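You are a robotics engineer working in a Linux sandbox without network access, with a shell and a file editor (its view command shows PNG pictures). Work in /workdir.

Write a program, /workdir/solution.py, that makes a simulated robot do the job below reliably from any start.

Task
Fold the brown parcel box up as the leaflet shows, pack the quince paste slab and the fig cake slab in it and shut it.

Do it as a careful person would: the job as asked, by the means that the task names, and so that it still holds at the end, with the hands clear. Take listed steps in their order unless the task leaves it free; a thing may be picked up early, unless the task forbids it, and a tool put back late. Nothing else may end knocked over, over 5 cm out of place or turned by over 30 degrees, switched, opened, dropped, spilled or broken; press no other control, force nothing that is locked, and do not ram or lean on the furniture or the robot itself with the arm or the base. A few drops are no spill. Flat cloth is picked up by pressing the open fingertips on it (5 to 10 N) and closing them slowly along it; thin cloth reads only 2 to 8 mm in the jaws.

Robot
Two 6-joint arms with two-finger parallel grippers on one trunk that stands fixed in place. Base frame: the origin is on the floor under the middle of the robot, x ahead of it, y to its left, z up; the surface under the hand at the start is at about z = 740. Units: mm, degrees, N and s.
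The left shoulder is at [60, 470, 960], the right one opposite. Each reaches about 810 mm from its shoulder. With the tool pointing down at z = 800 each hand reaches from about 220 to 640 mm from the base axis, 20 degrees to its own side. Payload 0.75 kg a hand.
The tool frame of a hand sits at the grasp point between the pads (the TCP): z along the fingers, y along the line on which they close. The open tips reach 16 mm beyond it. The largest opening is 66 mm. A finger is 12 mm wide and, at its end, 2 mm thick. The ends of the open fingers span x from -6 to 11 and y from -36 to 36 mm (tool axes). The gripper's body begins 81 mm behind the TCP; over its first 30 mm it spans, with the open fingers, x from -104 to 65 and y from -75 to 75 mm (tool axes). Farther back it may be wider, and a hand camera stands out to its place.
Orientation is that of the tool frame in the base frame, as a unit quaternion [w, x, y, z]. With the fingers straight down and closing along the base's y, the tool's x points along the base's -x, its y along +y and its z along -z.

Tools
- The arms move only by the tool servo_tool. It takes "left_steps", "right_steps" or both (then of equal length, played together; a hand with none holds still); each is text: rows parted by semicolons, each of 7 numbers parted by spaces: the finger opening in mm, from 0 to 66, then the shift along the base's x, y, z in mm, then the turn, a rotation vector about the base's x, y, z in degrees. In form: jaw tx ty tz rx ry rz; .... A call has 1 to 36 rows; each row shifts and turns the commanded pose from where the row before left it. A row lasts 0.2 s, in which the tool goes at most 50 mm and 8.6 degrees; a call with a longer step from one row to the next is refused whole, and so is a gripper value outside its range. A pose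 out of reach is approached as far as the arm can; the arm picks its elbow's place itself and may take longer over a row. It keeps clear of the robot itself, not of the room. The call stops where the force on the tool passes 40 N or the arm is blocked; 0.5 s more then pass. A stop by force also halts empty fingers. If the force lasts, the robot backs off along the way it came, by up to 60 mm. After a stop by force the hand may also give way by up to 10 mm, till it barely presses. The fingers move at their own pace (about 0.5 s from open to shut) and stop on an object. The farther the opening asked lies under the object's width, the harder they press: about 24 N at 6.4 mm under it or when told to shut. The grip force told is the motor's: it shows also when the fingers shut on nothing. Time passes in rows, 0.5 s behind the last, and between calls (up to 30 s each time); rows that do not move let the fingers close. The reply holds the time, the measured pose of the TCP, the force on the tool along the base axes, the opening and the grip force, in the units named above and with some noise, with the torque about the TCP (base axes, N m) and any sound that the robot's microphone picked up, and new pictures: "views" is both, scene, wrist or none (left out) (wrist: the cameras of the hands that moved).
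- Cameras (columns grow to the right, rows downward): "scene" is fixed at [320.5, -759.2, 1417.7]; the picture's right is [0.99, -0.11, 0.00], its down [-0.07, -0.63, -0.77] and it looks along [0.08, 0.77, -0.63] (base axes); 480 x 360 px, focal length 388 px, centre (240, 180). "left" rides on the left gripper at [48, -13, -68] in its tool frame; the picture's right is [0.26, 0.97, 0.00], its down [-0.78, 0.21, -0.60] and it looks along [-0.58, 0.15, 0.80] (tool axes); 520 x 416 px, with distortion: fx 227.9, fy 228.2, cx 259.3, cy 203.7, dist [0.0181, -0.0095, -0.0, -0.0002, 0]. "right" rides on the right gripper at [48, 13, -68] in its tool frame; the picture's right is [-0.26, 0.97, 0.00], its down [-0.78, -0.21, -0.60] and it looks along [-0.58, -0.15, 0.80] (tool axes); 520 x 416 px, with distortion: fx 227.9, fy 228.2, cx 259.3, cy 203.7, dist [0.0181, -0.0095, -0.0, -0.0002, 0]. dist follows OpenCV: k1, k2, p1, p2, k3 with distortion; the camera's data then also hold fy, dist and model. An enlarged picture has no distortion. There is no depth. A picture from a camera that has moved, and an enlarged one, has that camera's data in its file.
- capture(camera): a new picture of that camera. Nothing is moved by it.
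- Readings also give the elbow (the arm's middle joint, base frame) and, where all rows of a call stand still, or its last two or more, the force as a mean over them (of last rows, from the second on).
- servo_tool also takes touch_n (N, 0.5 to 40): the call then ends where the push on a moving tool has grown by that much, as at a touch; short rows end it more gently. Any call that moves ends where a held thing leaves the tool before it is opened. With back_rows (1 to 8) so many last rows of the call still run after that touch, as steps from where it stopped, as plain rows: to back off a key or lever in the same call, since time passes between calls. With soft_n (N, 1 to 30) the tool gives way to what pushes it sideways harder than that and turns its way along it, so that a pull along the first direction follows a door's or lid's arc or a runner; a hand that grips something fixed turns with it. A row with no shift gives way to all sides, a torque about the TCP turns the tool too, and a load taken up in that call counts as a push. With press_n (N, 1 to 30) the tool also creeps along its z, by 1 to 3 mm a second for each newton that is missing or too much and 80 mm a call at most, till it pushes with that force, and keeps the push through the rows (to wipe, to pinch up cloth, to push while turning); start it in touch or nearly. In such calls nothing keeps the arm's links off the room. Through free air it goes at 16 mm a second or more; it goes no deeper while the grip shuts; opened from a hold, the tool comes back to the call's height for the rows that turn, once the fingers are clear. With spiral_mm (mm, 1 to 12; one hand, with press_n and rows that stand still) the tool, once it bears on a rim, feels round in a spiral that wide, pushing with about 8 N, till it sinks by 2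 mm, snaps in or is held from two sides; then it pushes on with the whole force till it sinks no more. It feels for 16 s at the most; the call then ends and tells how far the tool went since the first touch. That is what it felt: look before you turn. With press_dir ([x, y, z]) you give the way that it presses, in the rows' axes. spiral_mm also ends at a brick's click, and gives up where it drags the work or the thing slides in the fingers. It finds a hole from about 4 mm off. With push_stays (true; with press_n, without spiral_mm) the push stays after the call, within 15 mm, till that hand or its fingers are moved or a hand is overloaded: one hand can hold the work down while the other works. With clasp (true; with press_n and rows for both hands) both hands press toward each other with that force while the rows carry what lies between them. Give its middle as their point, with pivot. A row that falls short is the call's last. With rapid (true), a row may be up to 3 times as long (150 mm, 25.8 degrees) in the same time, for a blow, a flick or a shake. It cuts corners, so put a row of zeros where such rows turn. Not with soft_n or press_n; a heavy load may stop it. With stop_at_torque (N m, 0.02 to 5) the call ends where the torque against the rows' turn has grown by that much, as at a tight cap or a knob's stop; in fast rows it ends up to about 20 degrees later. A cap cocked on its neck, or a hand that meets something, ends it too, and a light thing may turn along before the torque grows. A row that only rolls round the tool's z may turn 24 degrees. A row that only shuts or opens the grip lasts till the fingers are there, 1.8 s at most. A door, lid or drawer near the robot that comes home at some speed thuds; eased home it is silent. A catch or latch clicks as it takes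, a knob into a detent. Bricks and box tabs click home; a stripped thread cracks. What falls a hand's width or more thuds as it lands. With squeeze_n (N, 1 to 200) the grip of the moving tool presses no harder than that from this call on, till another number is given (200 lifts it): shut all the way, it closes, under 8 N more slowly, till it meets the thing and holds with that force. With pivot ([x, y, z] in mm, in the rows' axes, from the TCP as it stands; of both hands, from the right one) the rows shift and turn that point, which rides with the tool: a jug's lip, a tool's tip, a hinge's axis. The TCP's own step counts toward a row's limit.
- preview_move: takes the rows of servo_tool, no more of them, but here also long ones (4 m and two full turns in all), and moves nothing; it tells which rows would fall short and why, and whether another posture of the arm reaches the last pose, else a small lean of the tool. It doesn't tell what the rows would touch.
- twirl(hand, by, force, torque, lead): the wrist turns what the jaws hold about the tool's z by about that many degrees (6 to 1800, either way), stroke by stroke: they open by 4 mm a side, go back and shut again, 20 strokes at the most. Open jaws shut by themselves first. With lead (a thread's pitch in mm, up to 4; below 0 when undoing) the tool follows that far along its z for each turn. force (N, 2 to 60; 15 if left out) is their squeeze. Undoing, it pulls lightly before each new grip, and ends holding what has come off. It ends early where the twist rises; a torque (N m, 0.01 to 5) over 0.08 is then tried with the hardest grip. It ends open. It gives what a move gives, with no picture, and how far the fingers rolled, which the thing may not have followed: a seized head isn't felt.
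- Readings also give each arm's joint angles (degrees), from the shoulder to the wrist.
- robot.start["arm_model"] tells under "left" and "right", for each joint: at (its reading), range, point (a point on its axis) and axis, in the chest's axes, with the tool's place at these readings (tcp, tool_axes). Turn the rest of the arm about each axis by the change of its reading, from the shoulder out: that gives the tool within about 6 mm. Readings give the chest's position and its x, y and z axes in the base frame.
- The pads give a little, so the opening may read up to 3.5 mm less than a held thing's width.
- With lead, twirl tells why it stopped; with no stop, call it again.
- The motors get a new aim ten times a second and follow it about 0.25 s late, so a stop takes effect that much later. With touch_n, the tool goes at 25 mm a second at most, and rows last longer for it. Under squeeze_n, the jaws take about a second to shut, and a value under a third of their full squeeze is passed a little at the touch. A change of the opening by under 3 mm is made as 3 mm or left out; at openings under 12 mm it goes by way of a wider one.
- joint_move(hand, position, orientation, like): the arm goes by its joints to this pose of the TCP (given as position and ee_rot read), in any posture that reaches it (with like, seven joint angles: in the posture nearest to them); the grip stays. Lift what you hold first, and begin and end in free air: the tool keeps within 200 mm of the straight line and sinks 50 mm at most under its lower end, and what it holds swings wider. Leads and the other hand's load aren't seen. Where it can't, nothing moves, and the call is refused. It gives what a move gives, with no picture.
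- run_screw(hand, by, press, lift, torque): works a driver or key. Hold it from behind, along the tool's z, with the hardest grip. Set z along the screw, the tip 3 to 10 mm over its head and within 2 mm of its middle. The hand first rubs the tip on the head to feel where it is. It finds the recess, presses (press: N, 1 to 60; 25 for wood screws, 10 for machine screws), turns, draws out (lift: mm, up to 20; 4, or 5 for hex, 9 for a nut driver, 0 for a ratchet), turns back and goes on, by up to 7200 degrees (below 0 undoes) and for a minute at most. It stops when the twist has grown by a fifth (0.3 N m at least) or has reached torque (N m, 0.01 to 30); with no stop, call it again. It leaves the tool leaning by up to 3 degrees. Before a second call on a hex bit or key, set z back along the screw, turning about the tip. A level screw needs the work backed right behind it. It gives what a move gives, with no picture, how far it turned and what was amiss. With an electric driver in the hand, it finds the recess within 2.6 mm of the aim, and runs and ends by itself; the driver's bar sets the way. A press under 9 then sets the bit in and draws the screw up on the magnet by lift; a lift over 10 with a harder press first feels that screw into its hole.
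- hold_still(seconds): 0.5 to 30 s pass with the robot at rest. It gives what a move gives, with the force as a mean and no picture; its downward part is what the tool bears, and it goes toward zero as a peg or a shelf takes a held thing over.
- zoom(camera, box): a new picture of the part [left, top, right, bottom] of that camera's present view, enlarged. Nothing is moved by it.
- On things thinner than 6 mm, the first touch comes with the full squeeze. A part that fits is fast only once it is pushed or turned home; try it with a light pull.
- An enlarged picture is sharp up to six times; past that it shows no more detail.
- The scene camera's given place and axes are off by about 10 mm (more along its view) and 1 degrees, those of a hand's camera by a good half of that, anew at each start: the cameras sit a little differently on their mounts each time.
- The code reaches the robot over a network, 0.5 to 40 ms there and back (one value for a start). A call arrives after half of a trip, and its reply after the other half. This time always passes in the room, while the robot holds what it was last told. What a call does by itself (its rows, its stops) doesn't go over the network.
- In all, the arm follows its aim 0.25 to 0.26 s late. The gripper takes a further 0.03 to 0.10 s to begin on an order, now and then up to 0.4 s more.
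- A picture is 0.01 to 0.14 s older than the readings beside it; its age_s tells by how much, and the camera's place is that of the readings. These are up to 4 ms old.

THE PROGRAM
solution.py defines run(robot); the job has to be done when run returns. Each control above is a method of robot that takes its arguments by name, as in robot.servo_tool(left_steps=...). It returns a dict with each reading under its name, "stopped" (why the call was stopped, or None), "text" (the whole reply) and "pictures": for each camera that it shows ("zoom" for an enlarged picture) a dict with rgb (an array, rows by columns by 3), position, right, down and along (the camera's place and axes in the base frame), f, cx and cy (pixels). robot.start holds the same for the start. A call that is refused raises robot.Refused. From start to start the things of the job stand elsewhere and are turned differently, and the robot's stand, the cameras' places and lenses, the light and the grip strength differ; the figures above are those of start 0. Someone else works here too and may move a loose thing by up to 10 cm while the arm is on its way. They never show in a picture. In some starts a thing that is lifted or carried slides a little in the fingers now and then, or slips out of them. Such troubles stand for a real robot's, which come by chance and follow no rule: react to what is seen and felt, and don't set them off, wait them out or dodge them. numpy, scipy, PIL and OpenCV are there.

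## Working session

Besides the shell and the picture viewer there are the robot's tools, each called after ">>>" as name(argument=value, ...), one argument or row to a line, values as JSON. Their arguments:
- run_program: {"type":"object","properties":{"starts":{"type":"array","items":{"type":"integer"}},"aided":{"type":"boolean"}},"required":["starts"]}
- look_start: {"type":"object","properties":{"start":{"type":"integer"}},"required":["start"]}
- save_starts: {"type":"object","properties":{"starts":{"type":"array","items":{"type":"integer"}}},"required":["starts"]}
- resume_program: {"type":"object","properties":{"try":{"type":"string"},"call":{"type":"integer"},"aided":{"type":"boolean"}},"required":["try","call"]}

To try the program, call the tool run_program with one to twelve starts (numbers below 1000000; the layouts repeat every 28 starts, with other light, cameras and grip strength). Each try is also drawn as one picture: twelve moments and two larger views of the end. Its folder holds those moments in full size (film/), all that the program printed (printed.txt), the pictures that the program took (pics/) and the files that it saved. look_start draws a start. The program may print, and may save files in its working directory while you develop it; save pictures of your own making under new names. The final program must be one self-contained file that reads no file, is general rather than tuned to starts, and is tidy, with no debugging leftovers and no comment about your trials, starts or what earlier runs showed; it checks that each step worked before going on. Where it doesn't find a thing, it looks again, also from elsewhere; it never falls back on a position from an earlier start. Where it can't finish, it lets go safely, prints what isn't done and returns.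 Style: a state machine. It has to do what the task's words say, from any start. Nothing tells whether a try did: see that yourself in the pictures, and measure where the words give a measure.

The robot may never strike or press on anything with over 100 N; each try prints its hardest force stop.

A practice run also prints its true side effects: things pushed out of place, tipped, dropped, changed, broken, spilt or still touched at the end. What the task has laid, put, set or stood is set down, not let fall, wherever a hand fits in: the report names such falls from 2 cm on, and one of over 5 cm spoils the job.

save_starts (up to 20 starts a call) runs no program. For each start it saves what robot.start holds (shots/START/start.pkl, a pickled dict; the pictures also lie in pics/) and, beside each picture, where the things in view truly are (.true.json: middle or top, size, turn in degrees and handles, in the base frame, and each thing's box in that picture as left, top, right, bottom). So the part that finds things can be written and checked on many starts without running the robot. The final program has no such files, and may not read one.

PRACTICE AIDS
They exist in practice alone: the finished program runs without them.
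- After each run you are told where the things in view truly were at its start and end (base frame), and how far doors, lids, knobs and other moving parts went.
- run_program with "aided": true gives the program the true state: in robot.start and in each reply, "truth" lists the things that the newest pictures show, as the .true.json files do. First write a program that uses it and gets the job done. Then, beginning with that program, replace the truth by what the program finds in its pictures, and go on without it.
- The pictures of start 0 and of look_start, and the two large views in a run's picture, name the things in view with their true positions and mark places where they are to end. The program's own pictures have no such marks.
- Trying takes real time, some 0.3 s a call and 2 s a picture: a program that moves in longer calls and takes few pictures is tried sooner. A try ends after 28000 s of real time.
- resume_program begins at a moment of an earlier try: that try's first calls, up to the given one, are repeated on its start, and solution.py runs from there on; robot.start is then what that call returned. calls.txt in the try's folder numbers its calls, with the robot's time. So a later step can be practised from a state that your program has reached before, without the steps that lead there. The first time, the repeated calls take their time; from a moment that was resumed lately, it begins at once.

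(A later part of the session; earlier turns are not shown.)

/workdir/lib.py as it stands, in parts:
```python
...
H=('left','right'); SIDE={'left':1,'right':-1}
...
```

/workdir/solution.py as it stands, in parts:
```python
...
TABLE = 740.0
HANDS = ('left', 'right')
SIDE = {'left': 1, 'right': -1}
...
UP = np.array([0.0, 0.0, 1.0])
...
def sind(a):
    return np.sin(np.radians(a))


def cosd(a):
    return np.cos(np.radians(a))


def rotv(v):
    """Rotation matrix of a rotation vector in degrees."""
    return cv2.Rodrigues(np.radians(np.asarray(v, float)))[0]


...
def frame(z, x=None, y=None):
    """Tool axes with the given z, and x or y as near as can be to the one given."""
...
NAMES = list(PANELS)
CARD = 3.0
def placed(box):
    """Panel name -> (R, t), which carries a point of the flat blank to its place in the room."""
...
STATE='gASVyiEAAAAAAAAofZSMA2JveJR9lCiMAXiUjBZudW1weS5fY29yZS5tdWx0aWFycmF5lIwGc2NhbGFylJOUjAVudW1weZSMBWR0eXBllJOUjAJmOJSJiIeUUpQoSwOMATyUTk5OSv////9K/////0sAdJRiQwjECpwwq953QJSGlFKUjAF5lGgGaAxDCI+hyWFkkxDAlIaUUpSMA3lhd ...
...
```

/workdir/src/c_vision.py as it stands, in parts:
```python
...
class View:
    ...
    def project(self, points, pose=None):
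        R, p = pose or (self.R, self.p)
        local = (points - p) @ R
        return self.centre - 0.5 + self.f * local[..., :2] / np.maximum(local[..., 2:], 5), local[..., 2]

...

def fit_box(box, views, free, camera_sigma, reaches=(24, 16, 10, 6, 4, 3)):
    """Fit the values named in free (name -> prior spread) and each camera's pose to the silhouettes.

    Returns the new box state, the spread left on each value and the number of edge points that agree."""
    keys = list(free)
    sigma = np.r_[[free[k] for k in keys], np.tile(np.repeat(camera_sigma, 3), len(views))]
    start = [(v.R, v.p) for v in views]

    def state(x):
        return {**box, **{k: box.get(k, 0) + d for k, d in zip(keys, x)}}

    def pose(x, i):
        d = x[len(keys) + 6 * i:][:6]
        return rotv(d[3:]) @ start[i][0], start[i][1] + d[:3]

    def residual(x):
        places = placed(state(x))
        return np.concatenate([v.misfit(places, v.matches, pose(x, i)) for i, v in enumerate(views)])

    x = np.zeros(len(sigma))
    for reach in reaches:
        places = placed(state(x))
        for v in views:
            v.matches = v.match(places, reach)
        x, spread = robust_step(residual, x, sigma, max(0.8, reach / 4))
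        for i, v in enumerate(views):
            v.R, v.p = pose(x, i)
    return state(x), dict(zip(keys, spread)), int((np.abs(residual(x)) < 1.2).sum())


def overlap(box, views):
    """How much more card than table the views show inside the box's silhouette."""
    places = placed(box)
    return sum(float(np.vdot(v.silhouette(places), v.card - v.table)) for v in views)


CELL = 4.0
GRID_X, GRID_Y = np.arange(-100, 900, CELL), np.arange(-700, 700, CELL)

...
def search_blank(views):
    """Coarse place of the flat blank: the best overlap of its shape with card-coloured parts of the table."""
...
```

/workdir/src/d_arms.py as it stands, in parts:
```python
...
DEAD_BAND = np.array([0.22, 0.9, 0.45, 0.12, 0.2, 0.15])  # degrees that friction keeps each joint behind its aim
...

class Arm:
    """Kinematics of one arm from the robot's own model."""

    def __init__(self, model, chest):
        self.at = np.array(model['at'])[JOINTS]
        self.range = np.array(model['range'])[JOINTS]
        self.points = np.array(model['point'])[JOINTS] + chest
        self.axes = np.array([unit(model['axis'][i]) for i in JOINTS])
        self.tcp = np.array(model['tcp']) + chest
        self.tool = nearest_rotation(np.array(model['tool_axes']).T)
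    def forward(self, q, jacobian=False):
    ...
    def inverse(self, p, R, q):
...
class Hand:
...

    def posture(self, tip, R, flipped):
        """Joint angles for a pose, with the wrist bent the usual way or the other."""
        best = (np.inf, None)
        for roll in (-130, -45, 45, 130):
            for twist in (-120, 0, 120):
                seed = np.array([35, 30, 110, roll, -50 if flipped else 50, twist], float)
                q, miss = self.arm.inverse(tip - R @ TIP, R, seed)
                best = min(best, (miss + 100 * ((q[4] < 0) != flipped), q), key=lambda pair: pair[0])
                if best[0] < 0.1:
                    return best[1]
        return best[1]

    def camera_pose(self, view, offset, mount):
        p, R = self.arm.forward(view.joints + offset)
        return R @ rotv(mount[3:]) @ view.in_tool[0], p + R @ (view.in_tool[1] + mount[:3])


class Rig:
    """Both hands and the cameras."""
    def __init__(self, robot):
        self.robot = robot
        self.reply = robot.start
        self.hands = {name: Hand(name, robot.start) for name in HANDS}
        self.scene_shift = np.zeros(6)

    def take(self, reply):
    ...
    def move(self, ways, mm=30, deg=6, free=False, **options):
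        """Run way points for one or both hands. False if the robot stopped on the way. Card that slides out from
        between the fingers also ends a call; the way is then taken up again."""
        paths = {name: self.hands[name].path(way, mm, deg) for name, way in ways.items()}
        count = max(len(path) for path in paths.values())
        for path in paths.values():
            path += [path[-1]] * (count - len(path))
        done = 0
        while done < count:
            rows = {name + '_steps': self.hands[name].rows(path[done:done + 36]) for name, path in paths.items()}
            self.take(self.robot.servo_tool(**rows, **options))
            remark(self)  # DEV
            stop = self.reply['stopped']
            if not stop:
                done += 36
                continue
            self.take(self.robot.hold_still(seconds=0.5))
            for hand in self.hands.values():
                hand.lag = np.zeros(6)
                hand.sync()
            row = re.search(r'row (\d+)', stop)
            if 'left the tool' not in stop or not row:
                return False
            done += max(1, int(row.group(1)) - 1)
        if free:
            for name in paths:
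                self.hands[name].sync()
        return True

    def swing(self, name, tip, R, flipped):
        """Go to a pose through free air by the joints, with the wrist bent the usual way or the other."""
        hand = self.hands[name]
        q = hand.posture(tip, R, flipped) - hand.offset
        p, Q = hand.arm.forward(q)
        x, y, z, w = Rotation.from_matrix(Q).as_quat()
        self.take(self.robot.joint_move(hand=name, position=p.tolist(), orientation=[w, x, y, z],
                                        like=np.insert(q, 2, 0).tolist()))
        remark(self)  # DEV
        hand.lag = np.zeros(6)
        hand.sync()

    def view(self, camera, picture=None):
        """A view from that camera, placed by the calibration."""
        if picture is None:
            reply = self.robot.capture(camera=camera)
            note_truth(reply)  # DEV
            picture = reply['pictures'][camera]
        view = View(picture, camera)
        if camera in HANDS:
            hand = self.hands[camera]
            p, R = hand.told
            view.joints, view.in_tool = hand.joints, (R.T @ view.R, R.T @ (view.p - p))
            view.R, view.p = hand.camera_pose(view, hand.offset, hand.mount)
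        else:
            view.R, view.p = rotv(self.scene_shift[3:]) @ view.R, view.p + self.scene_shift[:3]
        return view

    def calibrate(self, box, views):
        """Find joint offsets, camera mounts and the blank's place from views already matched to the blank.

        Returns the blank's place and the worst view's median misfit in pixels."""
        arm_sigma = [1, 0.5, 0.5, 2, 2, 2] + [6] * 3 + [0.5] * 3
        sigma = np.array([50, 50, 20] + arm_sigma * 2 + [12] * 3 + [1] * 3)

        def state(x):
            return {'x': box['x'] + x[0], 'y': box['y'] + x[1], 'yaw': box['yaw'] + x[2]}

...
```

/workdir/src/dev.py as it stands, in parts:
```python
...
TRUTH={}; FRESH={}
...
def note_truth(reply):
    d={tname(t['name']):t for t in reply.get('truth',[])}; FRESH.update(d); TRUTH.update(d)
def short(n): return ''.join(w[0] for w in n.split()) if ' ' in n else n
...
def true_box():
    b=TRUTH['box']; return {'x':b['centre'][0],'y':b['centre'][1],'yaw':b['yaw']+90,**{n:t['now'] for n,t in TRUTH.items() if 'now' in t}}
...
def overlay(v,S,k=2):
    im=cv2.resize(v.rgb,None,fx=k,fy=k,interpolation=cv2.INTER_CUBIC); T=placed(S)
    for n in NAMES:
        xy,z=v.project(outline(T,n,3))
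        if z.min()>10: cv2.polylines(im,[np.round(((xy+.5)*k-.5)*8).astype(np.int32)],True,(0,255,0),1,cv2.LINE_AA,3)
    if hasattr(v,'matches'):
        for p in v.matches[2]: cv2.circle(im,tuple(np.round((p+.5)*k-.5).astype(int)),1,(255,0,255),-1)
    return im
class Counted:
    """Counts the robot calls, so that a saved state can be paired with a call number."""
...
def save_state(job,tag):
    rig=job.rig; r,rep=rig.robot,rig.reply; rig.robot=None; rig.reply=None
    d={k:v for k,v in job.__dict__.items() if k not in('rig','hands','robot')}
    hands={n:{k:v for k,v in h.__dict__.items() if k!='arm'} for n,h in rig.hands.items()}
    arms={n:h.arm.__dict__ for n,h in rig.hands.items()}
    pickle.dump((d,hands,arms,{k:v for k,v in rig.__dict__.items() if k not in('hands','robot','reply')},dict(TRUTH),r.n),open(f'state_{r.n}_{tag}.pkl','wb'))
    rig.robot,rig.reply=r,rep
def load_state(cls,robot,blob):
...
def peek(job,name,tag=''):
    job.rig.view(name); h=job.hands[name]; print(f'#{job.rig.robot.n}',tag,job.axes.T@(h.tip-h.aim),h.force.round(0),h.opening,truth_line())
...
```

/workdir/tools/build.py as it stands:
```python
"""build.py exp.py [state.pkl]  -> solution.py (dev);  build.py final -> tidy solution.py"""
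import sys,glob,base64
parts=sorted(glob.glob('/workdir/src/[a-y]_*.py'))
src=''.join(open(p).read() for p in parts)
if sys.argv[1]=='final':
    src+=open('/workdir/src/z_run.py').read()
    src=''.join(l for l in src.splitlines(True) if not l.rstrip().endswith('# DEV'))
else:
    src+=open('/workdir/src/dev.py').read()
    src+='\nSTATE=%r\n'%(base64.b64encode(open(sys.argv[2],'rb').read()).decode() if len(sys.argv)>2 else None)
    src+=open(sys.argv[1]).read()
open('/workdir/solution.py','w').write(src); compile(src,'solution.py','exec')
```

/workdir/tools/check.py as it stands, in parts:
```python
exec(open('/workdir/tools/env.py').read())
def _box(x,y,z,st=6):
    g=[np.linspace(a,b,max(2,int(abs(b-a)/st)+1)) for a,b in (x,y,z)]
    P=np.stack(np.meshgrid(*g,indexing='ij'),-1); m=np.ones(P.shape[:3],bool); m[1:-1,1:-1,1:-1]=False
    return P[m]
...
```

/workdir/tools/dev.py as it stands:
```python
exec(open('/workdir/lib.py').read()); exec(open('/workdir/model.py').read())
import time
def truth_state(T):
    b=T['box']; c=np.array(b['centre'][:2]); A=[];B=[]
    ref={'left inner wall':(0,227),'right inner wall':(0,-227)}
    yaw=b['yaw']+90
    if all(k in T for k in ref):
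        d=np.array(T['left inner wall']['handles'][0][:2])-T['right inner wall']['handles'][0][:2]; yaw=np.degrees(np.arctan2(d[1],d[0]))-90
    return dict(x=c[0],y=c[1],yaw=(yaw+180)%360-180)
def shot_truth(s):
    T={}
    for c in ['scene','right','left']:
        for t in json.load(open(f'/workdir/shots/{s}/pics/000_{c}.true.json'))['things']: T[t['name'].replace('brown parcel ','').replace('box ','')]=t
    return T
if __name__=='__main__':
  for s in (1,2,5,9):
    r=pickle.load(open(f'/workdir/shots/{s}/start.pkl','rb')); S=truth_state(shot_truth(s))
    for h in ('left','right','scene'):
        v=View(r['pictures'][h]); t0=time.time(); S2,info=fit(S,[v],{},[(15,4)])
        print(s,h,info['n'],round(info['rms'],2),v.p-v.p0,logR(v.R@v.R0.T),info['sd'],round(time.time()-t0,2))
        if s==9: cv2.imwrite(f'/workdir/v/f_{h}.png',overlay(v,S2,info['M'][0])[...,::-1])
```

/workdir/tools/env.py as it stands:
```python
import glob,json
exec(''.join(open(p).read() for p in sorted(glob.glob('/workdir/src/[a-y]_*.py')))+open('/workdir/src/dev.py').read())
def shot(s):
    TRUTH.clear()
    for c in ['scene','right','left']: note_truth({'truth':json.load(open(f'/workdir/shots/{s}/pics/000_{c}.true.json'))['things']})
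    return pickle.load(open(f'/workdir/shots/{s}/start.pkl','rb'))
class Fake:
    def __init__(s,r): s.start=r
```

```bash
cd /workdir && cp src/e_job.py /tmp/e_job_old.py && cp src/e_job.py old_e_job.txt && python3 - <<'E'
s=open('src/c_vision.py').read()
s=s.replace('''def fit_box(box, views, free, camera_sigma, reaches=(24, 16, 10, 6, 4, 3)):
    """Fit the values named in free (name -> prior spread) and each camera's pose to the silhouettes.

    Returns the new box state, the spread left on each value and the number of edge points that agree."""
    keys = list(free)
    sigma = np.r_[[free[k] for k in keys], np.tile(np.repeat(camera_sigma, 3), len(views))]
''','''def fit_box(box, views, free, camera_sigmas, reaches):
    """Fit the values named in free (name -> prior spread) and each camera's pose to the silhouettes.

    Returns the new box state, the spread left on each value and the number of edge points that agree."""
    keys = list(free)
    sigma = np.r_[[free[k] for k in keys], np.repeat(camera_sigmas, 3)]
''')
s=s.replace('''CELL = 4.0
''','''def climb(box, views):
    """Move the box about until its silhouette covers the most card and the least table."""
    best = overlap(box, views)
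    for scale in (24, 8, 3):
        for _ in range(20):
            trials = [{**box, key: box[key] + scale * step} for key in ('x', 'y', 'yaw')
                      for step in ((0.3, -0.3) if key == 'yaw' else (1, -1))]
            scores = [overlap(trial, views) for trial in trials]
            if max(scores) <= best:
                break
            best, box = max(scores), trials[int(np.argmax(scores))]
    return box


def track_box(box, views, moved):
    """The box's new state, and the spread left on it, after the creases named in moved were worked."""
    for _ in range(2):
        for key in moved:
            angles = sorted(range(0, 121, 4), key=lambda a: abs(a - box.get(key, 0)))
            box = max(({**box, key: a} for a in angles), key=lambda state: overlap(state, views) - 2 * abs(state[key] - angles[0]))
        box = climb(box, views)
    free = {'x': 5, 'y': 5, 'yaw': 2, **{key: 2 for key in NAMES if box.get(key, 0) > 3}, **{key: 8 for key in moved}}
    sigmas = [(0.7, 0.25) if view.camera in HANDS else (1.0, 0.05) for view in views]
    return fit_box(box, views, free, sigmas, (12, 8, 5, 4, 3))


CELL = 4.0
''')
open('src/c_vision.py','w').write(s)

s=open('src/d_arms.py').read()
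s=s.replace('''class Arm:
''','''class Hitch(Exception):
    """A step could not be carried through."""


class Arm:
''',1)
s=s.replace('''        """Run way points for one or both hands. False if the robot stopped on the way. Card that slides out from
        between the fingers also ends a call; the way is then taken up again."""''','''        """Run way points for one or both hands. Card that slides out from between the fingers ends a call; the way
        is then taken up again. Any other stop is a hitch."""''')
s=s.replace('''                return False
''','''                raise Hitch(stop)
''')
s=s.replace('''                self.hands[name].sync()
        return True
''','''                self.hands[name].sync()
''')
a=s.index('    def swing('); b=s.index('    def view(')
s=s[:a]+s[b:]
s=s.replace('''    def calibrate(self''','''    def close_view(self, point, radius):
        """An enlarged view from the scene camera of the room round a point."""
        whole = self.view('scene', self.robot.start['pictures']['scene']) if self.whole is None else self.whole
        self.whole = whole
        centre, depth = whole.project(point)
        half = np.minimum(radius * whole.f / depth * np.array([1, 0.75]), whole.size / 2)
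        centre = np.clip(centre, half, whole.size - half)
        reply = self.robot.zoom(camera='scene', box=[int(value) for value in (*(centre - half), *(centre + half))])
        note_truth(reply)  # DEV
        return self.view('scene', reply['pictures']['zoom'])

    def calibrate(self''')
s=s.replace('''        whole = self.view('scene', self.robot.start['pictures']['scene']) if self.whole is None else self.whole
        self.whole = whole
        centre, depth = whole.project(point)
        half = np.minimum(radius * whole.f / depth * np.array([1, 0.75]), whole.size / 2)
        centre = np.clip(centre, half, whole.size - half)
''','''        whole = self.view('scene', self.first_scene)
        size = np.array(whole.rgb.shape[1::-1])
        centre, depth = whole.project(point)
        half = np.minimum(radius * whole.f / depth * np.array([1, 0.75]), size / 2)
        centre = np.clip(centre, half, size - half)
''')
s=s.replace('''        self.scene_shift = np.zeros(6)
''','''        self.first_scene, self.scene_shift = robot.start['pictures']['scene'], np.zeros(6)
''')
a=s.index('    def posture('); b=s.index('    def camera_pose(')
open('tools/posture.py','w').write('def posture'+s[a:b].split('def posture')[1].replace('\n    ','\n')+'Hand.posture=posture\n')
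s=s[:a]+s[b:]
open('src/d_arms.py','w').write(s)
s=open('tools/check.py').read()
s=s.replace("def _box(","exec(open('/workdir/tools/posture.py').read())\ndef _box(",1)
open('tools/check.py','w').write(s)
E
cat > src/e_work.py <<'E'
# ---------------------------------------------------------------- working on card

STILL = (None,)
SLACK = np.zeros(3)
OTHER = {'left': 'right', 'right': 'left'}
CLEAR = 250  # fingertips this high over the table pass over everything


def lean(hand, toward_u=0.0, outward=0.0, spin=0.0):
    """Tool axes pointing down, the wrist leaning ahead and to its own side; at spin 0 the camera faces the robot."""
    s = SIDE[hand]
    back = np.array([sind(toward_u), s * sind(outward), np.sqrt(1 - sind(toward_u) ** 2 - sind(outward) ** 2)])
    return frame(-back, x=[-cosd(spin), s * sind(spin), 0])


def astride(inward, R, jaw=66):
    """From the outer fingertip to the middle between the tips."""
    return jaw / 2 * np.sign(R[:, 1] @ inward) * R[:, 1]


def sprung_back(peak):
    """The angle at which a crease rests after it was bent to the peak."""
    return 0.57 * (peak - 14)


class Fold:
    """A panel that turns up from the table about a level crease, which yields at that moment (N mm)."""

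    def __init__(self, crease, inward, length, moment):
        self.crease, self.inward, self.length, self.moment = crease, inward, length, moment

    def directions(self, angle):
        """Away from the crease, and the way the panel turns."""
        return sind(angle) * UP - cosd(angle) * self.inward, cosd(angle) * UP + sind(angle) * self.inward

    def at(self, angle, radius=None, side=0):
        """Point in the panel (side 0) or on its outer face (side 1), at its edge unless a radius is given."""
        radial, onward = self.directions(angle)
        return self.crease + (self.length if radius is None else radius) * radial - side * CARD / 2 * onward

    def push(self, angle, turning, pressing):
        """Push at the edge; its parts round the crease and toward it are shares of what makes the crease yield."""
        radial, onward = self.directions(angle)
        return self.moment / self.length * (turning * onward - pressing * radial)


class Bench:
    """The rig, the box as it was last seen, and the moves that all the steps of the job are made of."""

    def __init__(self, robot):
        self.rig = Rig(robot)
        self.hands = self.rig.hands
        self.box = None

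    @property
    def axes(self):
        return rotv([0, 0, self.box['yaw']])

    def at(self, u, v, z):
        return self.axes @ [u, v, z] + [self.box['x'], self.box['y'], TABLE]

    def angle(self, name):
        return self.box.get(name, 0)

    def on_panel(self, name, u, v, z, **angles):
        """Room place of a point of the flat blank, and the panel's turn, with some creases at other angles."""
        R, t = placed({**self.box, **angles})[name]
        return R @ [u, v, z] + t, R

    def lean(self, name, *angles):
        return self.axes @ lean(name, *angles)

    def look(self, *moved, hands=HANDS):
        """Update the box from new pictures; moved names the creases that may be far from their last angles."""
        views = [self.rig.view(name) for name in hands] + [self.rig.close_view(self.at(50, 0, 50), 330)]
        self.box, spread, count = track_box(self.box, views, moved)
        report(self, views, spread, count)  # DEV

    def way_to(self, name, tip, R, jaw, height=110):
        """Way points up to a height over the table, across, and down to a pose; a long spin goes the way the wrist can."""
        hand = self.hands[name]
        start, end = (np.r_[p[:2], max(p[2], TABLE + height)] for p in (hand.aim, tip))
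        first, last = ((np.degrees(np.arctan2(SIDE[name] * Q[1, 0], -Q[0, 0])) + 125) % 360 - 125 for Q in (hand.R, R))
        middle = [((start + end) / 2, lean(name, 0, 10, (first + last) / 2))] if abs(last - first) > 120 else []
        return [(start, None, None, SLACK), *middle, (end, R, jaw), (tip,), STILL]

    def travel(self, name, tip, R, jaw, height=110):
        self.rig.move({name: self.way_to(name, tip, R, jaw, height)}, mm=40, deg=8, free=True, squeeze_n=200)

    def stand_back(self, names=HANDS):
        """Take the hands up and away to where their cameras see the whole box."""
        ways = {}
        for name in names:
            hand = self.hands[name]
            post = np.array([self.box['x'] - 30, self.box['y'] + SIDE[name] * 190, TABLE + CLEAR])
            ways[name] = [(hand.tip, None, None, SLACK), (hand.tip + 15 * UP,)] if hand.tip[2] < TABLE + CLEAR - 20 else []
            rise = self.way_to(name, post, lean(name, 0, 0, 10), 66, CLEAR)
            ways[name] += rise + [STILL]
        self.rig.move(ways, mm=40, deg=8, free=True, squeeze_n=200)

    def hold(self, name, u, v, R, force=17, height=110):
        """Pin the card to the table with the shut fingertips."""
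        spot = self.at(u, v, CARD + 0.5)
        self.travel(name, spot + 14 * UP, R, 0, height)
        self.rig.move({name: [(spot, R), (None, None, None, -force * UP), STILL]}, mm=5)

    def work(self, name, way, mm=9, deg=6, **options):
        """Run way points that push on the card. If the other hand pins it, that one meets the level part of the push."""
        path, other = self.hands[name].path(way, mm, deg), self.hands[OTHER[name]]
        ways = {name: path}
        if other.push[2] < -1:
            ways[other.name] = [(None, None, None, np.r_[-0.8 * push[:2], other.push[2]]) for *_, push in path]
        self.rig.move(ways, mm + 1, deg + 1, **options)

    def scoop(self, name, fold, R, peak=46):
        """Give a flat panel a first bend: the outer finger lands beside its edge, presses on the edge and lifts it."""
        shift = astride(fold.inward, R) + (5 * abs(R[2, 0]) - CARD / 2) * UP
        start = fold.at(0) + shift - 5 * fold.inward
        self.travel(name, start + 15 * UP, R, 66)
        self.rig.move({name: [(start + 4 * UP, R), STILL]}, mm=5, free=True)
        self.rig.move({name: [(start, R, 66, -UP)]}, mm=2)
        print('   down', self.axes.T @ (self.hands[name].tip - self.hands[name].aim))  # DEV
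        way = [(fold.at(0) + shift,), (None, R, 66, fold.push(0, 0, 1.8) - UP)]
        way += [(fold.at(a) + shift, R, 66, fold.push(a, min(1, a / 8), 1.8)) for a in (1, 2, 4, 8, *range(16, peak + 1, 6))]
        self.work(name, way)
        peek(self, name, 'scooped')  # DEV
        rest = fold.at(sprung_back(peak)) + shift
        self.work(name, [(rest, R, 66, SLACK), (rest - 8 * fold.inward + 10 * UP,)])

    def fold_over(self, name, fold, R, rest, peak, depth=15):
        """Get the outer finger under a bent panel's edge, push the panel round to the peak and ease it back."""
        along, end = R[:, 2], max(rest, sprung_back(peak))
        flush = np.degrees(np.arctan2(-along[2], along @ fold.inward))
        first = min(depth, (fold.at(rest, side=1)[2] - TABLE - 4) / -along[2] - 5 * abs(R[2, 0]))

        def place(a, load=0.0, gap=0.0, height=0.0):
            deep = np.interp(a, [rest + 15, max(flush, rest + 16)], [first, depth])
            finger = fold.at(a, side=1) + deep * along if a < flush else fold.at(a, fold.length - deep, 1)
            jaw = np.interp(a, [35, 75], [66, 32])
            return finger + astride(fold.inward, R, jaw) - gap * fold.inward + height * UP, R, jaw, fold.push(a, load, load / 2)

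        if np.linalg.norm(self.hands[name].aim - place(rest)[0]) > 45:
            self.travel(name, *place(rest, 0, 11, 30)[:3])
        self.rig.move({name: [place(rest, 0, 11, 8), STILL]}, free=True)
        way = [place(rest, 0, 11), place(rest)]
        way += [place(a, min(1, (a - rest) / (0.75 * rest + 14))) for a in (*np.arange(rest + 6, peak - 4, 8), peak)]
        self.work(name, way + [STILL], squeeze_n=10)
        peek(self, name, 'peak')  # DEV
        way = [place(a, (a - end) / (peak - end)) for a in np.linspace(peak, end, 7)[1:]]
        self.work(name, way + [place(end, 0, 8, 20), place(end, 0, 14, 50), STILL], mm=15)


E
cat > src/f_job.py <<'E'
# ---------------------------------------------------------------- the steps of the job

SURVEY = (((-50, 150, 250), (0, 0, 0)), ((-10, 150, 150), (0, 20, 0)), ((50, 160, 120), (20, 38, 0)),
          ((30, 150, 120), (10, 25, 50)), ((60, 150, 140), (0, 0, 95)), ((60, 150, 150), (-22, 0, 45)),
          ((0, 150, 150), (0, 10, -40)), ((-30, 190, CLEAR), (0, 0, 10)))
NEAR, FAR = 305, 378  # x of the box: flat it must stay clear of the leaflet, later its front must clear the robot


class Job(Bench):
    def survey(self):
        """Look at the flat blank from several sides and calibrate the arms and cameras on it."""
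        rig = self.rig
        views = [rig.view(c, rig.reply['pictures'][c]) for c in (*HANDS, 'scene')]
        box = search_blank(views)
        box, _, _ = fit_box(box, views, {'x': 30, 'y': 30, 'yaw': 5}, [(12, 2.5)] * 3, (30, 24, 16, 10))
        self.box, kept = box, []
        for (dx, dy, z), angles in SURVEY:
            rig.move({h: [([box['x'] + dx, box['y'] + SIDE[h] * dy, TABLE + z], lean(h, *angles), 66), STILL, STILL]
                      for h in HANDS}, mm=40, deg=7.5, free=True, views='wrist')
            kept += [rig.view(h, rig.reply['pictures'][h]) for h in HANDS]
        kept.append(rig.close_view(self.at(50, 0, 50), 330))
        counts = [fit_box(box, [v], {}, [(15, 4)], (36, 30, 24, 16, 10, 6, 4, 3))[2] for v in kept]
        self.box, worst = rig.calibrate(box, [v for v, n in zip(kept, counts) if n > 60])
        print(counts, 'worst', worst)  # DEV
        self.look()

    def lies_at(self, x):
        return abs(self.box['x'] - x) < 7 and abs(self.box['y']) < 12 and abs(self.box['yaw']) < 3

    def drag(self, x):
        """Slide the blank under both hands till it lies straight ahead of the robot."""
        start, goal = dict(self.box), {'x': x, 'y': 0, 'yaw': 0}
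        u = np.clip(122 * np.tan(np.radians(start['yaw'])), -42, 42)

        def spot(name, z):
            return self.at(SIDE[name] * u, SIDE[name] * (122 - abs(u) / 2), z), lean(name, 0, 3, 15), 0

        self.rig.move({h: self.way_to(h, *spot(h, 18)) for h in HANDS}, mm=40, deg=8, free=True, squeeze_n=200)
        ways = {h: [spot(h, CARD + 0.5), (None, None, None, -7 * UP), STILL] for h in HANDS}
        ends = {h: spot(h, 0)[0] for h in HANDS}
        for part in np.linspace(0, 1, 9)[1:]:
            self.box = {**start, **{key: start[key] + part * (goal[key] - start[key]) for key in goal}}
            for h in HANDS:
                pull = spot(h, 0)[0] - ends[h]
                ways[h].append((*spot(h, CARD + 0.5), 2 * pull / max(np.linalg.norm(pull), 1) - 7 * UP))
                ends[h] = spot(h, 0)[0]
        self.rig.move({h: way + [STILL] for h, way in ways.items()}, mm=6)
        self.stand_back()
        self.look()

    def crease_back_ear(self, name):
        """Fold a back ear flat onto the back wall, so that it springs back to stand upright."""
        s, ear = SIDE[name], name + ' back ear'
        self.hold(OTHER[name], 84, -s * 35, self.lean(OTHER[name], 0, 28, 0))
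        fold = Fold(self.at(84, s * 95, CARD / 2), self.axes @ [0, -s, 0], 52, 160)
        if self.angle(ear) < 14:
            self.scoop(name, fold, self.lean(name, 0, 8, 0), 52)
        self.fold_over(name, fold, self.lean(name, 0, 25, 0), max(20, self.angle(ear)), 169)
        self.stand_back()
        self.look(ear)

    def crease_side(self, name):
        """Break the crease at the top of a side wall, which lifts the side's free edge off the table."""
        s = SIDE[name]
        self.hold(OTHER[name], -8, s * 30, self.lean(OTHER[name], 0, 20, 0))
        self.scoop(name, Fold(self.at(-8, s * 165, CARD / 2), self.axes @ [0, -s, 0], 66.8, 230), self.lean(name, 0, 8, 0), 52)
        self.stand_back()
        self.look(name + ' top')

    def ear_grip(self, name, angle, tilt, spin):
        """Pose that pinches a back ear near its tip, with the back wall at that angle."""
        tip, _ = self.on_panel(f'{name} back ear', 76, SIDE[name] * 133, CARD / 2, back=angle)
        return tip, self.lean(name, tilt, 0, spin)

    def crease_back(self):
        """Turn the back wall up by both its ears and let it spring back part of the way."""
        start, peak = self.angle('back'), 80

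        def grips(angle, load=0.0, away=0.0):
            poses = {h: self.ear_grip(h, angle, max(-48, 18 - 1.05 * angle), 0) for h in HANDS}
            return {h: (tip - away * R[:, 2], R, None, -load * UP) for h, (tip, R) in poses.items()}

        self.rig.move({h: self.way_to(h, *grips(start, 0, 45)[h][:2], 36, 130) for h in HANDS}, mm=40, deg=8, free=True, squeeze_n=200)
        self.rig.move({h: [grips(start)[h], STILL] for h in HANDS}, mm=15)
        self.rig.move({h: [(None, None, 0), STILL] for h in HANDS}, squeeze_n=200)
        peek(self, 'left', 'pinched')  # DEV
        self.box.update({h + ' back ear': 90 for h in HANDS})
        up = [grips(a, np.interp(a, [start, start + 8, peak], [0, 2.5, 5])) for a in np.linspace(start, peak, 17)[1:]]
        self.rig.move({h: [step[h] for step in up] + [STILL] for h in HANDS})
        peek(self, 'left', 'raised')  # DEV
        rest = sprung_back(peak)
        down = [grips(a, np.interp(a, [rest, peak], [0, 5])) for a in np.linspace(peak, rest, 8)[1:]]
        self.rig.move({h: [step[h] for step in down] + [(None, None, 36), STILL, STILL, grips(rest, 0, 70)[h]] for h in HANDS})
        self.stand_back()
        self.look('back')

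    def front_fold(self, v):
        return Fold(self.at(-56.5, v, CARD / 2), self.axes @ [1, 0, 0], 64.9, 480)

    def crease_front(self):
        """Lift the front wall off the table and push it nearly upright."""
        self.hold('right', -25, 0, self.lean('right', 18, 24, -90), height=140)
        fold, R = self.front_fold(22), self.lean('left', -6, 18, 90)
        if self.angle('front') < 14:
            self.scoop('left', fold, R)
        self.fold_over('left', fold, R, max(18, self.angle('front')), 80)
        self.stand_back()
        self.look('front')

    def stand_front(self, peak):
        """Fold the front wall down over the floor, so far that it springs back to stand upright."""
        self.hold('right', 33, -15, self.lean('right', 4, 15, -90), 19, 140)
        self.fold_over('left', self.front_fold(35), self.lean('left', -12, 22, 90), self.angle('front'), peak)
        self.stand_back()
        self.look('front')


E
rm src/e_job.py
cat >> src/dev.py <<'E'
def report(job,views,spread,count):
    T=true_box() if 'box' in TRUTH else {}; b=job.box
    def one(k):
        t=f'/{T[k]:.1f}' if k in T and (k in FRESH or k in('x','y','yaw')) else ''
        return f"{short(k)}={b[k]:.1f}{t}"+(f'~{spread[k]:.0f}' if spread[k]>1.5 else '')
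    extra=' '.join(f"{short(n)}:{t['now']:.0f}" for n,t in sorted(FRESH.items()) if 'now' in t and abs(t['now'])>3 and n not in spread)
    print(f'  look#{job.rig.robot.n}',count,' '.join(one(k) for k in spread),extra); FRESH.clear()
    ims=[cv2.resize(overlay(v,b),(800,640 if v.camera in HANDS else 600),interpolation=cv2.INTER_AREA) for v in views]
    cv2.imwrite(f'o{job.rig.robot.n:03d}.jpg',np.hstack([np.pad(i,((0,640-len(i)),(0,0),(0,0))) for i in ims])[...,::-1])
def new_job(robot):
    note_truth(robot.start); return Job(Counted(robot))
E
cat > exp.py <<'E'
def run(robot):
    job=new_job(robot); job.survey(); save_state(job,'cal')
    def step(tag,work,done):
        for i in range(3):
            if done(): break
            print('==',tag); work()
        save_state(job,tag); return done()
    (step('near',lambda:job.drag(NEAR),lambda:job.lies_at(NEAR))
     and all(step(h[0]+'be',lambda:job.crease_back_ear(h),lambda:job.angle(h+' back ear')>80) and step(h[0]+'side',lambda:job.crease_side(h),lambda:job.angle(h+' top')+job.angle(h+' inner')>12) for h in HANDS)
     and step('back',job.crease_back,lambda:job.angle('back')>25)
     and step('far',lambda:job.drag(FAR),lambda:job.lies_at(FAR))
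     and step('front',job.crease_front,lambda:job.angle('front')>32)
     and step('stand',lambda:job.stand_front(164),lambda:job.angle('front')>83))
E
cat > tools/dry.py <<'E'
"""Kinematic dry run of solution.py (dev build): prints REACH / SINGULAR warnings.  GUESS gives the angles that looks return."""
import pickle,base64,builtins,sys
G={}; exec(open('/workdir/solution.py').read(),G)
import numpy as np
from scipy.spatial.transform import Rotation
GUESS={'back ear':88,'top':20,'back':38,'front':[41,86],'front ear':[70,89],'outer':42,'wing':[65,88],'flap':[50,88],'lid':40}; GUESS.update(G.get('GUESS',{}))
class Dry:
    Refused=RuntimeError
    def __init__(s):
        s.start=pickle.load(open('/workdir/shots/0/start.pkl','rb'))
        s.arm={n:G['Arm'](s.start['arm_model'][n],np.array(s.start['chest position'],float)) for n in G['HANDS']}
        s.r=dict(s.start); s.cmd={}; s.q={}; s.rows=0
        if G['STATE']: H=pickle.loads(base64.b64decode(G['STATE']))[1]
        else: H={n:G['Hand'](n,s.start).__dict__ for n in s.arm}
        for n in s.arm: s.cmd[n]=H[n]['command']; s.q[n]=H[n]['joints']; s.set(n,H[n]['jaw'])
        s.start=dict(s.r)
    def set(s,n,jaw):
        s.q[n]=s.arm[n].inverse(*s.cmd[n],s.q[n])[0]; p,R=s.arm[n].forward(s.q[n]); x,y,z,w=Rotation.from_matrix(R).as_quat()
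        s.r.update({n+'_position':p,n+'_ee_rot':[w,x,y,z],n+'_joint angles':np.insert(s.q[n],2,0),n+'_opening':max(jaw,2.),'stopped':None,n+'_torque':[0,0,0]})
    def servo_tool(s,**k):
        for n in s.arm:
            for row in filter(None,k.get(n+'_steps','').split(';')):
                v=np.array(row.split(),float); s.cmd[n]=(s.cmd[n][0]+v[1:4],G['rotv'](v[4:])@s.cmd[n][1]); s.set(n,v[0]); s.rows+=1
        return dict(s.r)
    def hold_still(s,**k): return dict(s.r)
def sync(self):
    if not hasattr(self,'q'): self.q=self.joints; self.command=self.arm.forward(self.q)
    self.aim,self.R=self.arm.forward(self.q+self.offset); self.aim=self.aim+self.R@G['TIP']; self.push=np.zeros(3); self.lead=np.zeros(6)
G['Hand'].sync=sync
_read=G['Hand'].read
def read(self,reply):
    _read(self,reply)
    if hasattr(self,'aim'): self.tip,self.axes=self.aim,self.R
G['Hand'].read=read
G['remark']=lambda rig:G['WARNED'].clear()
for f in('snap','peek','save_state','closeup'): G[f]=lambda job,*a,f=f,**k:builtins.print(' .',f,*a)
G['Rig'].view=lambda self,*a,**k:None
def look(self,*moved,**k):
    for key in moved:
        g=GUESS.get(key,GUESS.get(key.split(' ',1)[-1],0))
        self.box[key]=g if np.isscalar(g) else ([a for a in g if a>self.box.get(key,0)+5] or g[-1:])[0]
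G['Bench'].look=look
def survey(self): self.box=dict(zip(('x','y','yaw'),map(float,sys.argv[1:4]))) if len(sys.argv)>3 else {'x':331,'y':38,'yaw':1}; self.stand_back()
G['Job'].survey=survey
G['print']=lambda *a,**k:builtins.print(*a) if a and a[0] in('REACH','SINGULAR','==') else None
if __name__=='__main__':
    d=Dry(); G['run'](d); print(d.rows,'rows')
E
python3 tools/build.py exp.py && python3 tools/dry.py | grep -v '^ \.'
```

```text
== near
== lbe
== lside
== rbe
== rside
== back
== far
== front
== stand
1338 rows
```

>>> run_program(
  starts=[0],
  aided=true,
)

```text
start 0: the program crashed; ended at 0 s after 0 calls; force stops 0; side effects: none; picture: runs/063_start0/film.png
truly, at the start (base frame, mm): brown parcel box middle [331.0, 38.0, 741.0], turned -89.0 degrees; quince paste slab middle [463.0, 295.0, 750.0], turned -106.0 degrees; brown parcel box inside top [335.0, 38.0, 743.0], turned -89.0 degrees; fig cake slab middle [377.0, -335.0, 750.0], turned -114.0 degrees; brown parcel box left back ear middle [416.0, 160.0, 741.0], turned to 0.0 degrees (shut 90.0, open 0.0); brown parcel box right wall top middle [334.0, -129.0, 741.0], turned to 0.0 degrees (shut 90.0, open 0.0); brown parcel box right inner wall middle [335.0, -164.0, 741.0], turned to 0.0 degrees (shut 90.0, open 0.0); brown parcel box left wall top middle [327.0, 205.0, 741.0], turned to 0.0 degrees (shut 90.0, open 0.0); brown parcel box left inner wall middle [326.0, 240.0, 741.0], turned to 0.0 degrees (shut 90.0, open 0.0); brown parcel box right outer wall middle [334.0, -93.0, 741.0], turned to -0.0 degrees (shut 90.0, open 0.0); brown parcel box left outer wall middle [328.0, 169.0, 741.0], turned to -0.0 degrees (shut 90.0, open 0.0); brown parcel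 box right front ear middle [246.0, -84.0, 741.0], turned to -0.0 degrees (shut 90.0, open 0.0); brown parcel box left lid wing middle [505.0, 153.0, 741.0], turned to 0.0 degrees (shut 90.0, open 0.0); brown parcel box right back ear middle [421.0, -80.0, 741.0], turned to 0.0 degrees (shut 90.0, open 0.0); brown parcel box left front ear middle [241.0, 156.0, 741.0], turned to -0.0 degrees (shut 90.0, open 0.0); brown parcel box back wall middle [420.0, 40.0, 741.0], turned to -0.0 degrees (shut 90.0, open 0.0)
truly, at the end (base frame, mm): brown parcel box middle [331.0, 38.0, 741.0], turned -89.0 degrees; quince paste slab middle [463.0, 295.0, 750.0], turned -106.0 degrees; brown parcel box inside top [335.0, 38.0, 743.0], turned -89.0 degrees; fig cake slab middle [377.0, -335.0, 750.0], turned -114.0 degrees; brown parcel box left back ear middle [416.0, 160.0, 741.0], turned to 0.0 degrees (shut 90.0, open 0.0); brown parcel box right wall top middle [334.0, -129.0, 741.0], turned to 0.0 degrees (shut 90.0, open 0.0); brown parcel box right inner wall middle [335.0, -164.0, 741.0], turned to 0.0 degrees (shut 90.0, open 0.0); brown parcel box left wall top middle [327.0, 205.0, 741.0], turned to 0.0 degrees (shut 90.0, open 0.0); brown parcel box left inner wall middle [326.0, 240.0, 741.0], turned to 0.0 degrees (shut 90.0, open 0.0); brown parcel box right outer wall middle [334.0, -93.0, 741.0], turned to -0.0 degrees (shut 90.0, open 0.0); brown parcel box left outer wall middle [328.0, 169.0, 741.0], turned to -0.0 degrees (shut 90.0, open 0.0); brown parcel box right front ear middle [246.0, -84.0, 741.0], turned to -0.0 degrees (shut 90.0, open 0.0); brown parcel box left lid wing middle [505.0, 153.0, 741.0], turned to 0.0 degrees (shut 90.0, open 0.0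); brown parcel box right back ear middle [421.0, -80.0, 741.0], turned to 0.0 degrees (shut 90.0, open 0.0); brown parcel box left front ear middle [241.0, 156.0, 741.0], turned to -0.0 degrees (shut 90.0, open 0.0); brown parcel box back wall middle [420.0, 40.0, 741.0], turned to -0.0 degrees (shut 90.0, open 0.0)
truly, parts that move: brown parcel box left back ear turns from 90 (shut) to 0 (open) degrees: 0 at the start, 0 to 0 on the way, 0 at the end; brown parcel box right wall top turns from 90 (shut) to 0 (open) degrees: 0 at the start, 0 to 0 on the way, 0 at the end; brown parcel box right inner wall turns from 90 (shut) to 0 (open) degrees: 0 at the start, 0 to 0 on the way, 0 at the end; brown parcel box left wall top turns from 90 (shut) to 0 (open) degrees: 0 at the start, 0 to 0 on the way, 0 at the end; brown parcel box left inner wall turns from 90 (shut) to 0 (open) degrees: 0 at the start, 0 to 0 on the way, 0 at the end; brown parcel box right outer wall turns from 90 (shut) to 0 (open) degrees: -0 at the start, -0 to -0 on the way, -0 at the end; brown parcel box left outer wall turns from 90 (shut) to 0 (open) degrees: -0 at the start, -0 to -0 on the way, -0 at the end; brown parcel box right front ear turns from 90 (shut) to 0 (open) degrees: -0 at the start, -0 to -0 on the way, -0 at the end
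Traceback (most recent call last):
  File "solution.py", line 904, in run
    job=new_job(robot); job.survey(); save_state(job,'cal')
                        ~~~~~~~~~~^^
  File "solution.py", line 712, in survey
    rig.move({h: [([box['x'] + dx, box['y'] + SIDE[h] * dy, TABLE + z], lean(h, *angles), 66), STILL, STILL]
    ~~~~~~~~^^^^^^^^^^^^^^^^^^^^^^^^^^^^^^^^^^^^^^^^^^^^^^^^^^^^^^^^^^^^^^^^^^^^^^^^^^^^^^^^^^^^^^^^^^^^^^^^
  File "solution.py", line 459, in move
    paths = {name: self.hands[name].path(way, mm, deg) for name, way in ways.items()}
                   ~~~~~~~~~~~~~~~~~~~~~^^^^^^^^^^^^^^
  File "solution.py", line 413, in path
    n = int(np.ceil(max(1, np.linalg.norm(q - p) / mm, np.linalg.norm(turn) / deg, np.linalg.norm(push - force) / 3)))
                                          ~~^~~
TypeError: unsupported operand type(s) for -: 'list' and 'list'
```

```bash
cd /workdir && sed -i "s/rig.move({h: \[(\[box\['x'\] + dx, box\['y'\] + SIDE\[h\] \* dy, TABLE + z\], lean/rig.move({h: [(np.array([box['x'] + dx, box['y'] + SIDE[h] * dy, TABLE + z]), lean/" src/f_job.py && grep -n "np.array(\[box" src/f_job.py && python3 tools/build.py exp.py && cat > /tmp/c.py <<'E'
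exec(open('/workdir/tools/env.py').read())
st=shot(0)
class F(Fake):
    n=0
    def zoom(s,**k): print(k); return {'pictures':{'zoom':st['pictures']['scene']}}
    def capture(s,camera): return {'pictures':st['pictures']}
job=Job(F(st)); job.box=true_box(); job.box['x']+=30
import os; os.chdir('/tmp'); job.look('front')
E
python3 /tmp/c.py
```

```text
18:            rig.move({h: [(np.array([box['x'] + dx, box['y'] + SIDE[h] * dy, TABLE + z]), lean(h, *angles), 66), STILL, STILL]
{'camera': 'scene', 'box': [116, 76, 367, 264]}
  look#0 361 x=329.1/331.0 y=37.7/38.0 yaw=2.1/1.0 front=28.7~2 
```

>>> run_program(
  starts=[0],
  aided=true,
)

```text
start 0: the program ran to its end; ended at 156 s after 86 calls; force stops 0; side effects: none; picture: runs/064_start0/film.png
truly, at the start (base frame, mm): brown parcel box middle [331.0, 38.0, 741.0], turned -89.0 degrees; quince paste slab middle [463.0, 295.0, 750.0], turned -106.0 degrees; brown parcel box inside top [335.0, 38.0, 743.0], turned -89.0 degrees; fig cake slab middle [377.0, -335.0, 750.0], turned -114.0 degrees; brown parcel box left back ear middle [416.0, 160.0, 741.0], turned to 0.0 degrees (shut 90.0, open 0.0); brown parcel box right wall top middle [334.0, -129.0, 741.0], turned to 0.0 degrees (shut 90.0, open 0.0); brown parcel box right inner wall middle [335.0, -164.0, 741.0], turned to 0.0 degrees (shut 90.0, open 0.0); brown parcel box left wall top middle [327.0, 205.0, 741.0], turned to 0.0 degrees (shut 90.0, open 0.0); brown parcel box left inner wall middle [326.0, 240.0, 741.0], turned to 0.0 degrees (shut 90.0, open 0.0); brown parcel box right outer wall middle [334.0, -93.0, 741.0], turned to -0.0 degrees (shut 90.0, open 0.0); brown parcel box left outer wall middle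 [328.0, 169.0, 741.0], turned to -0.0 degrees (shut 90.0, open 0.0); brown parcel box right front ear middle [246.0, -84.0, 741.0], turned to -0.0 degrees (shut 90.0, open 0.0); brown parcel box left lid wing middle [505.0, 153.0, 741.0], turned to 0.0 degrees (shut 90.0, open 0.0); brown parcel box right back ear middle [421.0, -80.0, 741.0], turned to 0.0 degrees (shut 90.0, open 0.0); brown parcel box left front ear middle [241.0, 156.0, 741.0], turned to -0.0 degrees (shut 90.0, open 0.0); brown parcel box back wall middle [420.0, 40.0, 741.0], turned to -0.0 degrees (shut 90.0, open 0.0)
truly, at the end (base frame, mm): brown parcel box middle [302.0, -14.0, 742.0], turned -90.0 degrees; quince paste slab middle [463.0, 295.0, 750.0], turned -106.0 degrees; brown parcel box inside top [306.0, -14.0, 743.0], turned -90.0 degrees; fig cake slab middle [377.0, -335.0, 750.0], turned -114.0 degrees; brown parcel box left inner wall middle [301.0, 188.0, 742.0], turned to 0.2 degrees (shut 90.0, open 0.0); brown parcel box left wall top middle [301.0, 153.0, 742.0], turned to -0.0 degrees (shut 90.0, open 0.0); brown parcel box right wall top middle [302.0, -181.0, 742.0], turned to 0.1 degrees (shut 90.0, open 0.0); brown parcel box left outer wall middle [301.0, 117.0, 742.0], turned to 0.2 degrees (shut 90.0, open 0.0); brown parcel box right inner wall middle [302.0, -216.0, 742.0], turned to -0.0 degrees (shut 90.0, open 0.0); brown parcel box right outer wall middle [302.0, -145.0, 742.0], turned to 0.0 degrees (shut 90.0, open 0.0); brown parcel box left front ear middle [214.0, 106.0, 742.0], turned to 0.0 degrees (shut 90.0, open 0.0); brown parcel box left back ear middle [389.0, 81.0, 767.0], turned to 89.5 degrees (shut 90.0, open 0.0); brown parcel box right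 front ear middle [214.0, -134.0, 742.0], turned to 0.0 degrees (shut 90.0, open 0.0); brown parcel box right back ear middle [389.0, -134.0, 742.0], turned to 0.0 degrees (shut 90.0, open 0.0); brown parcel box front wall middle [213.0, -14.0, 742.0], turned to 0.0 degrees (shut 90.0, open 0.0); brown parcel box back wall middle [391.0, -14.0, 741.0], turned to -0.0 degrees (shut 90.0, open 0.0)
truly, parts that move: brown parcel box left back ear turns from 90 (shut) to 0 (open) degrees: 0 at the start, 0 to 172 on the way, 89.5 at the end; brown parcel box right wall top turns from 90 (shut) to 0 (open) degrees: 0 at the start, 0 to 0.1 on the way, 0.1 at the end; brown parcel box right inner wall turns from 90 (shut) to 0 (open) degrees: 0 at the start, 0 to 0 on the way, -0 at the end; brown parcel box left wall top turns from 90 (shut) to 0 (open) degrees: 0 at the start, -0.1 to 0.1 on the way, -0 at the end; brown parcel box left inner wall turns from 90 (shut) to 0 (open) degrees: 0 at the start, 0 to 0.2 on the way, 0.2 at the end; brown parcel box right outer wall turns from 90 (shut) to 0 (open) degrees: -0 at the start, -0 to -0 on the way, 0 at the end; brown parcel box left outer wall turns from 90 (shut) to 0 (open) degrees: -0 at the start, -0 to 0.2 on the way, 0.2 at the end; brown parcel box right front ear turns from 90 (shut) to 0 (open) degrees: -0 at the start, -0 to -0 on the way, 0 at the end
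[154, 170, 167, 180, 218, 202, 190, 176, 243, 236, 124, 114, 95, 79, 150, 163, 317] worst 0.3156577251520526
  look#12 633 x=333.3/331.0 y=37.7/38.0 yaw=0.9/1.0 
== near
  look#18 624 x=311.2/309.0 y=8.9/9.0 yaw=0.5/1.0 
== lbe
   down [-1.   0.6 -0.2]
#25 scooped [-5.4 -8.8 -1.6] [-6.  5.  1.] 65.9 T[306,11,742 y1 t0] lbe=2
#29 peak [-0.8  3.1 -4.8] [-4.  5.  2.] 31.4 T[306,11,742 y1 t0] lbe=2
  look#34 625 x=308.3/306.0 y=11.0/11.0 yaw=0.4/1.0 lbe=2.4/2.2 
== lbe
   down [ 0.8  0.9 -0. ]
#41 scooped [-2.3 -3.8 -0. ] [-5.  7.  2.] 65.9 T[304,9,742 y1 t0] lbe=55
#45 peak [-1.6  2.2 -2.4] [-6.  6.  6.] 31.6 T[304,9,742 y1 t0] lbe=172
  look#50 627 x=306.5/304.0 y=9.5/10.0 yaw=0.2/1.0 lbe=90.6/89.7 
== lside
   down [-0.7  1.5 -0.2]
#57 scooped [-0.4 -6.3  1. ] [-0.  1. -5.] 65.7 T[303,4,741 y0 t0] lbe=90
  look#62 617 x=305.4/303.0 y=2.6/3.0 yaw=-0.4/0.0 lbe=90.4/89.6 lt=1.2/-0.1 
== lside
   down [ 0.4 -1.2 -0.1]
#69 scooped [-1.3 -6.2 -0.5] [-0.  2. -4.] 65.7 T[302,-4,741 y0 t0] lbe=90
  look#74 611 x=304.4/302.0 y=-5.1/-5.0 yaw=-0.4/0.0 lbe=90.3/89.5 lt=1.6/-0.1 
== lside
   down [-1.4 -0.7 -0.2]
#81 scooped [-2.1 -7.1  0.5] [ 0.  2. -3.] 65.7 T[301,-13,741 y0 t0] lbe=90
  look#86 607 x=303.9/302.0 y=-14.2/-14.0 yaw=-0.3/0.0 lbe=90.2/89.5 lt=1.6/-0.0
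```

```bash
cd /workdir && ls runs/064_start0/*.pkl && cat > exp.py <<'E'
def run(robot):
    job=load_state(Job,robot,STATE); rig=job.rig; n='left'; L=job.hands[n]; H=job.hands['right']; s=1
    job.hold('right',-8,30,job.lean('right',0,20,0)); h0=H.tip; print('holder',job.axes.T@(H.tip-H.aim),H.force)
    fold=Fold(job.at(-8,165,1.5),job.axes@[0,-1,0],66.8,230); R=job.lean(n,0,8,0)
    def p(tag):
        print(tag,'fin',job.axes.T@(L.tip-astride(fold.inward,R)-job.at(-8,231.8,0)),'err',job.axes.T@(L.tip-L.aim),L.force.round(0),'lag',(L.lag/DEAD_BAND)[:3],'H',job.axes.T@(H.tip-h0),H.force.round(0),(H.lag/DEAD_BAND)[:3])
    shift=astride(fold.inward,R)-CARD/2*UP; start=fold.at(0)+shift-5*fold.inward
    job.travel(n,start+15*UP,R,66); p('over')
    rig.move({n:[(start+4*UP,R),STILL]},mm=5,free=True); p('4')
    rig.move({n:[(start,R,66,-UP)]},mm=2); p('down')
    job.work(n,[(fold.at(0)+shift,)]); p('in')
    job.work(n,[(None,R,66,fold.push(0,0,1.8)-UP)]); p('load')
    for a in (1,2,4,8,16,22,28):
        job.work(n,[(fold.at(a)+shift,R,66,fold.push(a,min(1,a/8),1.8))]); p(f'a{a}')
    peek(job,n)
E
python3 tools/build.py exp.py runs/064_start0/state_50_lbe.pkl && python3 tools/dry.py | grep -v '^ \.'
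```

```text
runs/064_start0/state_12_cal.pkl
runs/064_start0/state_18_near.pkl
runs/064_start0/state_50_lbe.pkl
runs/064_start0/state_86_lside.pkl
62 rows
```

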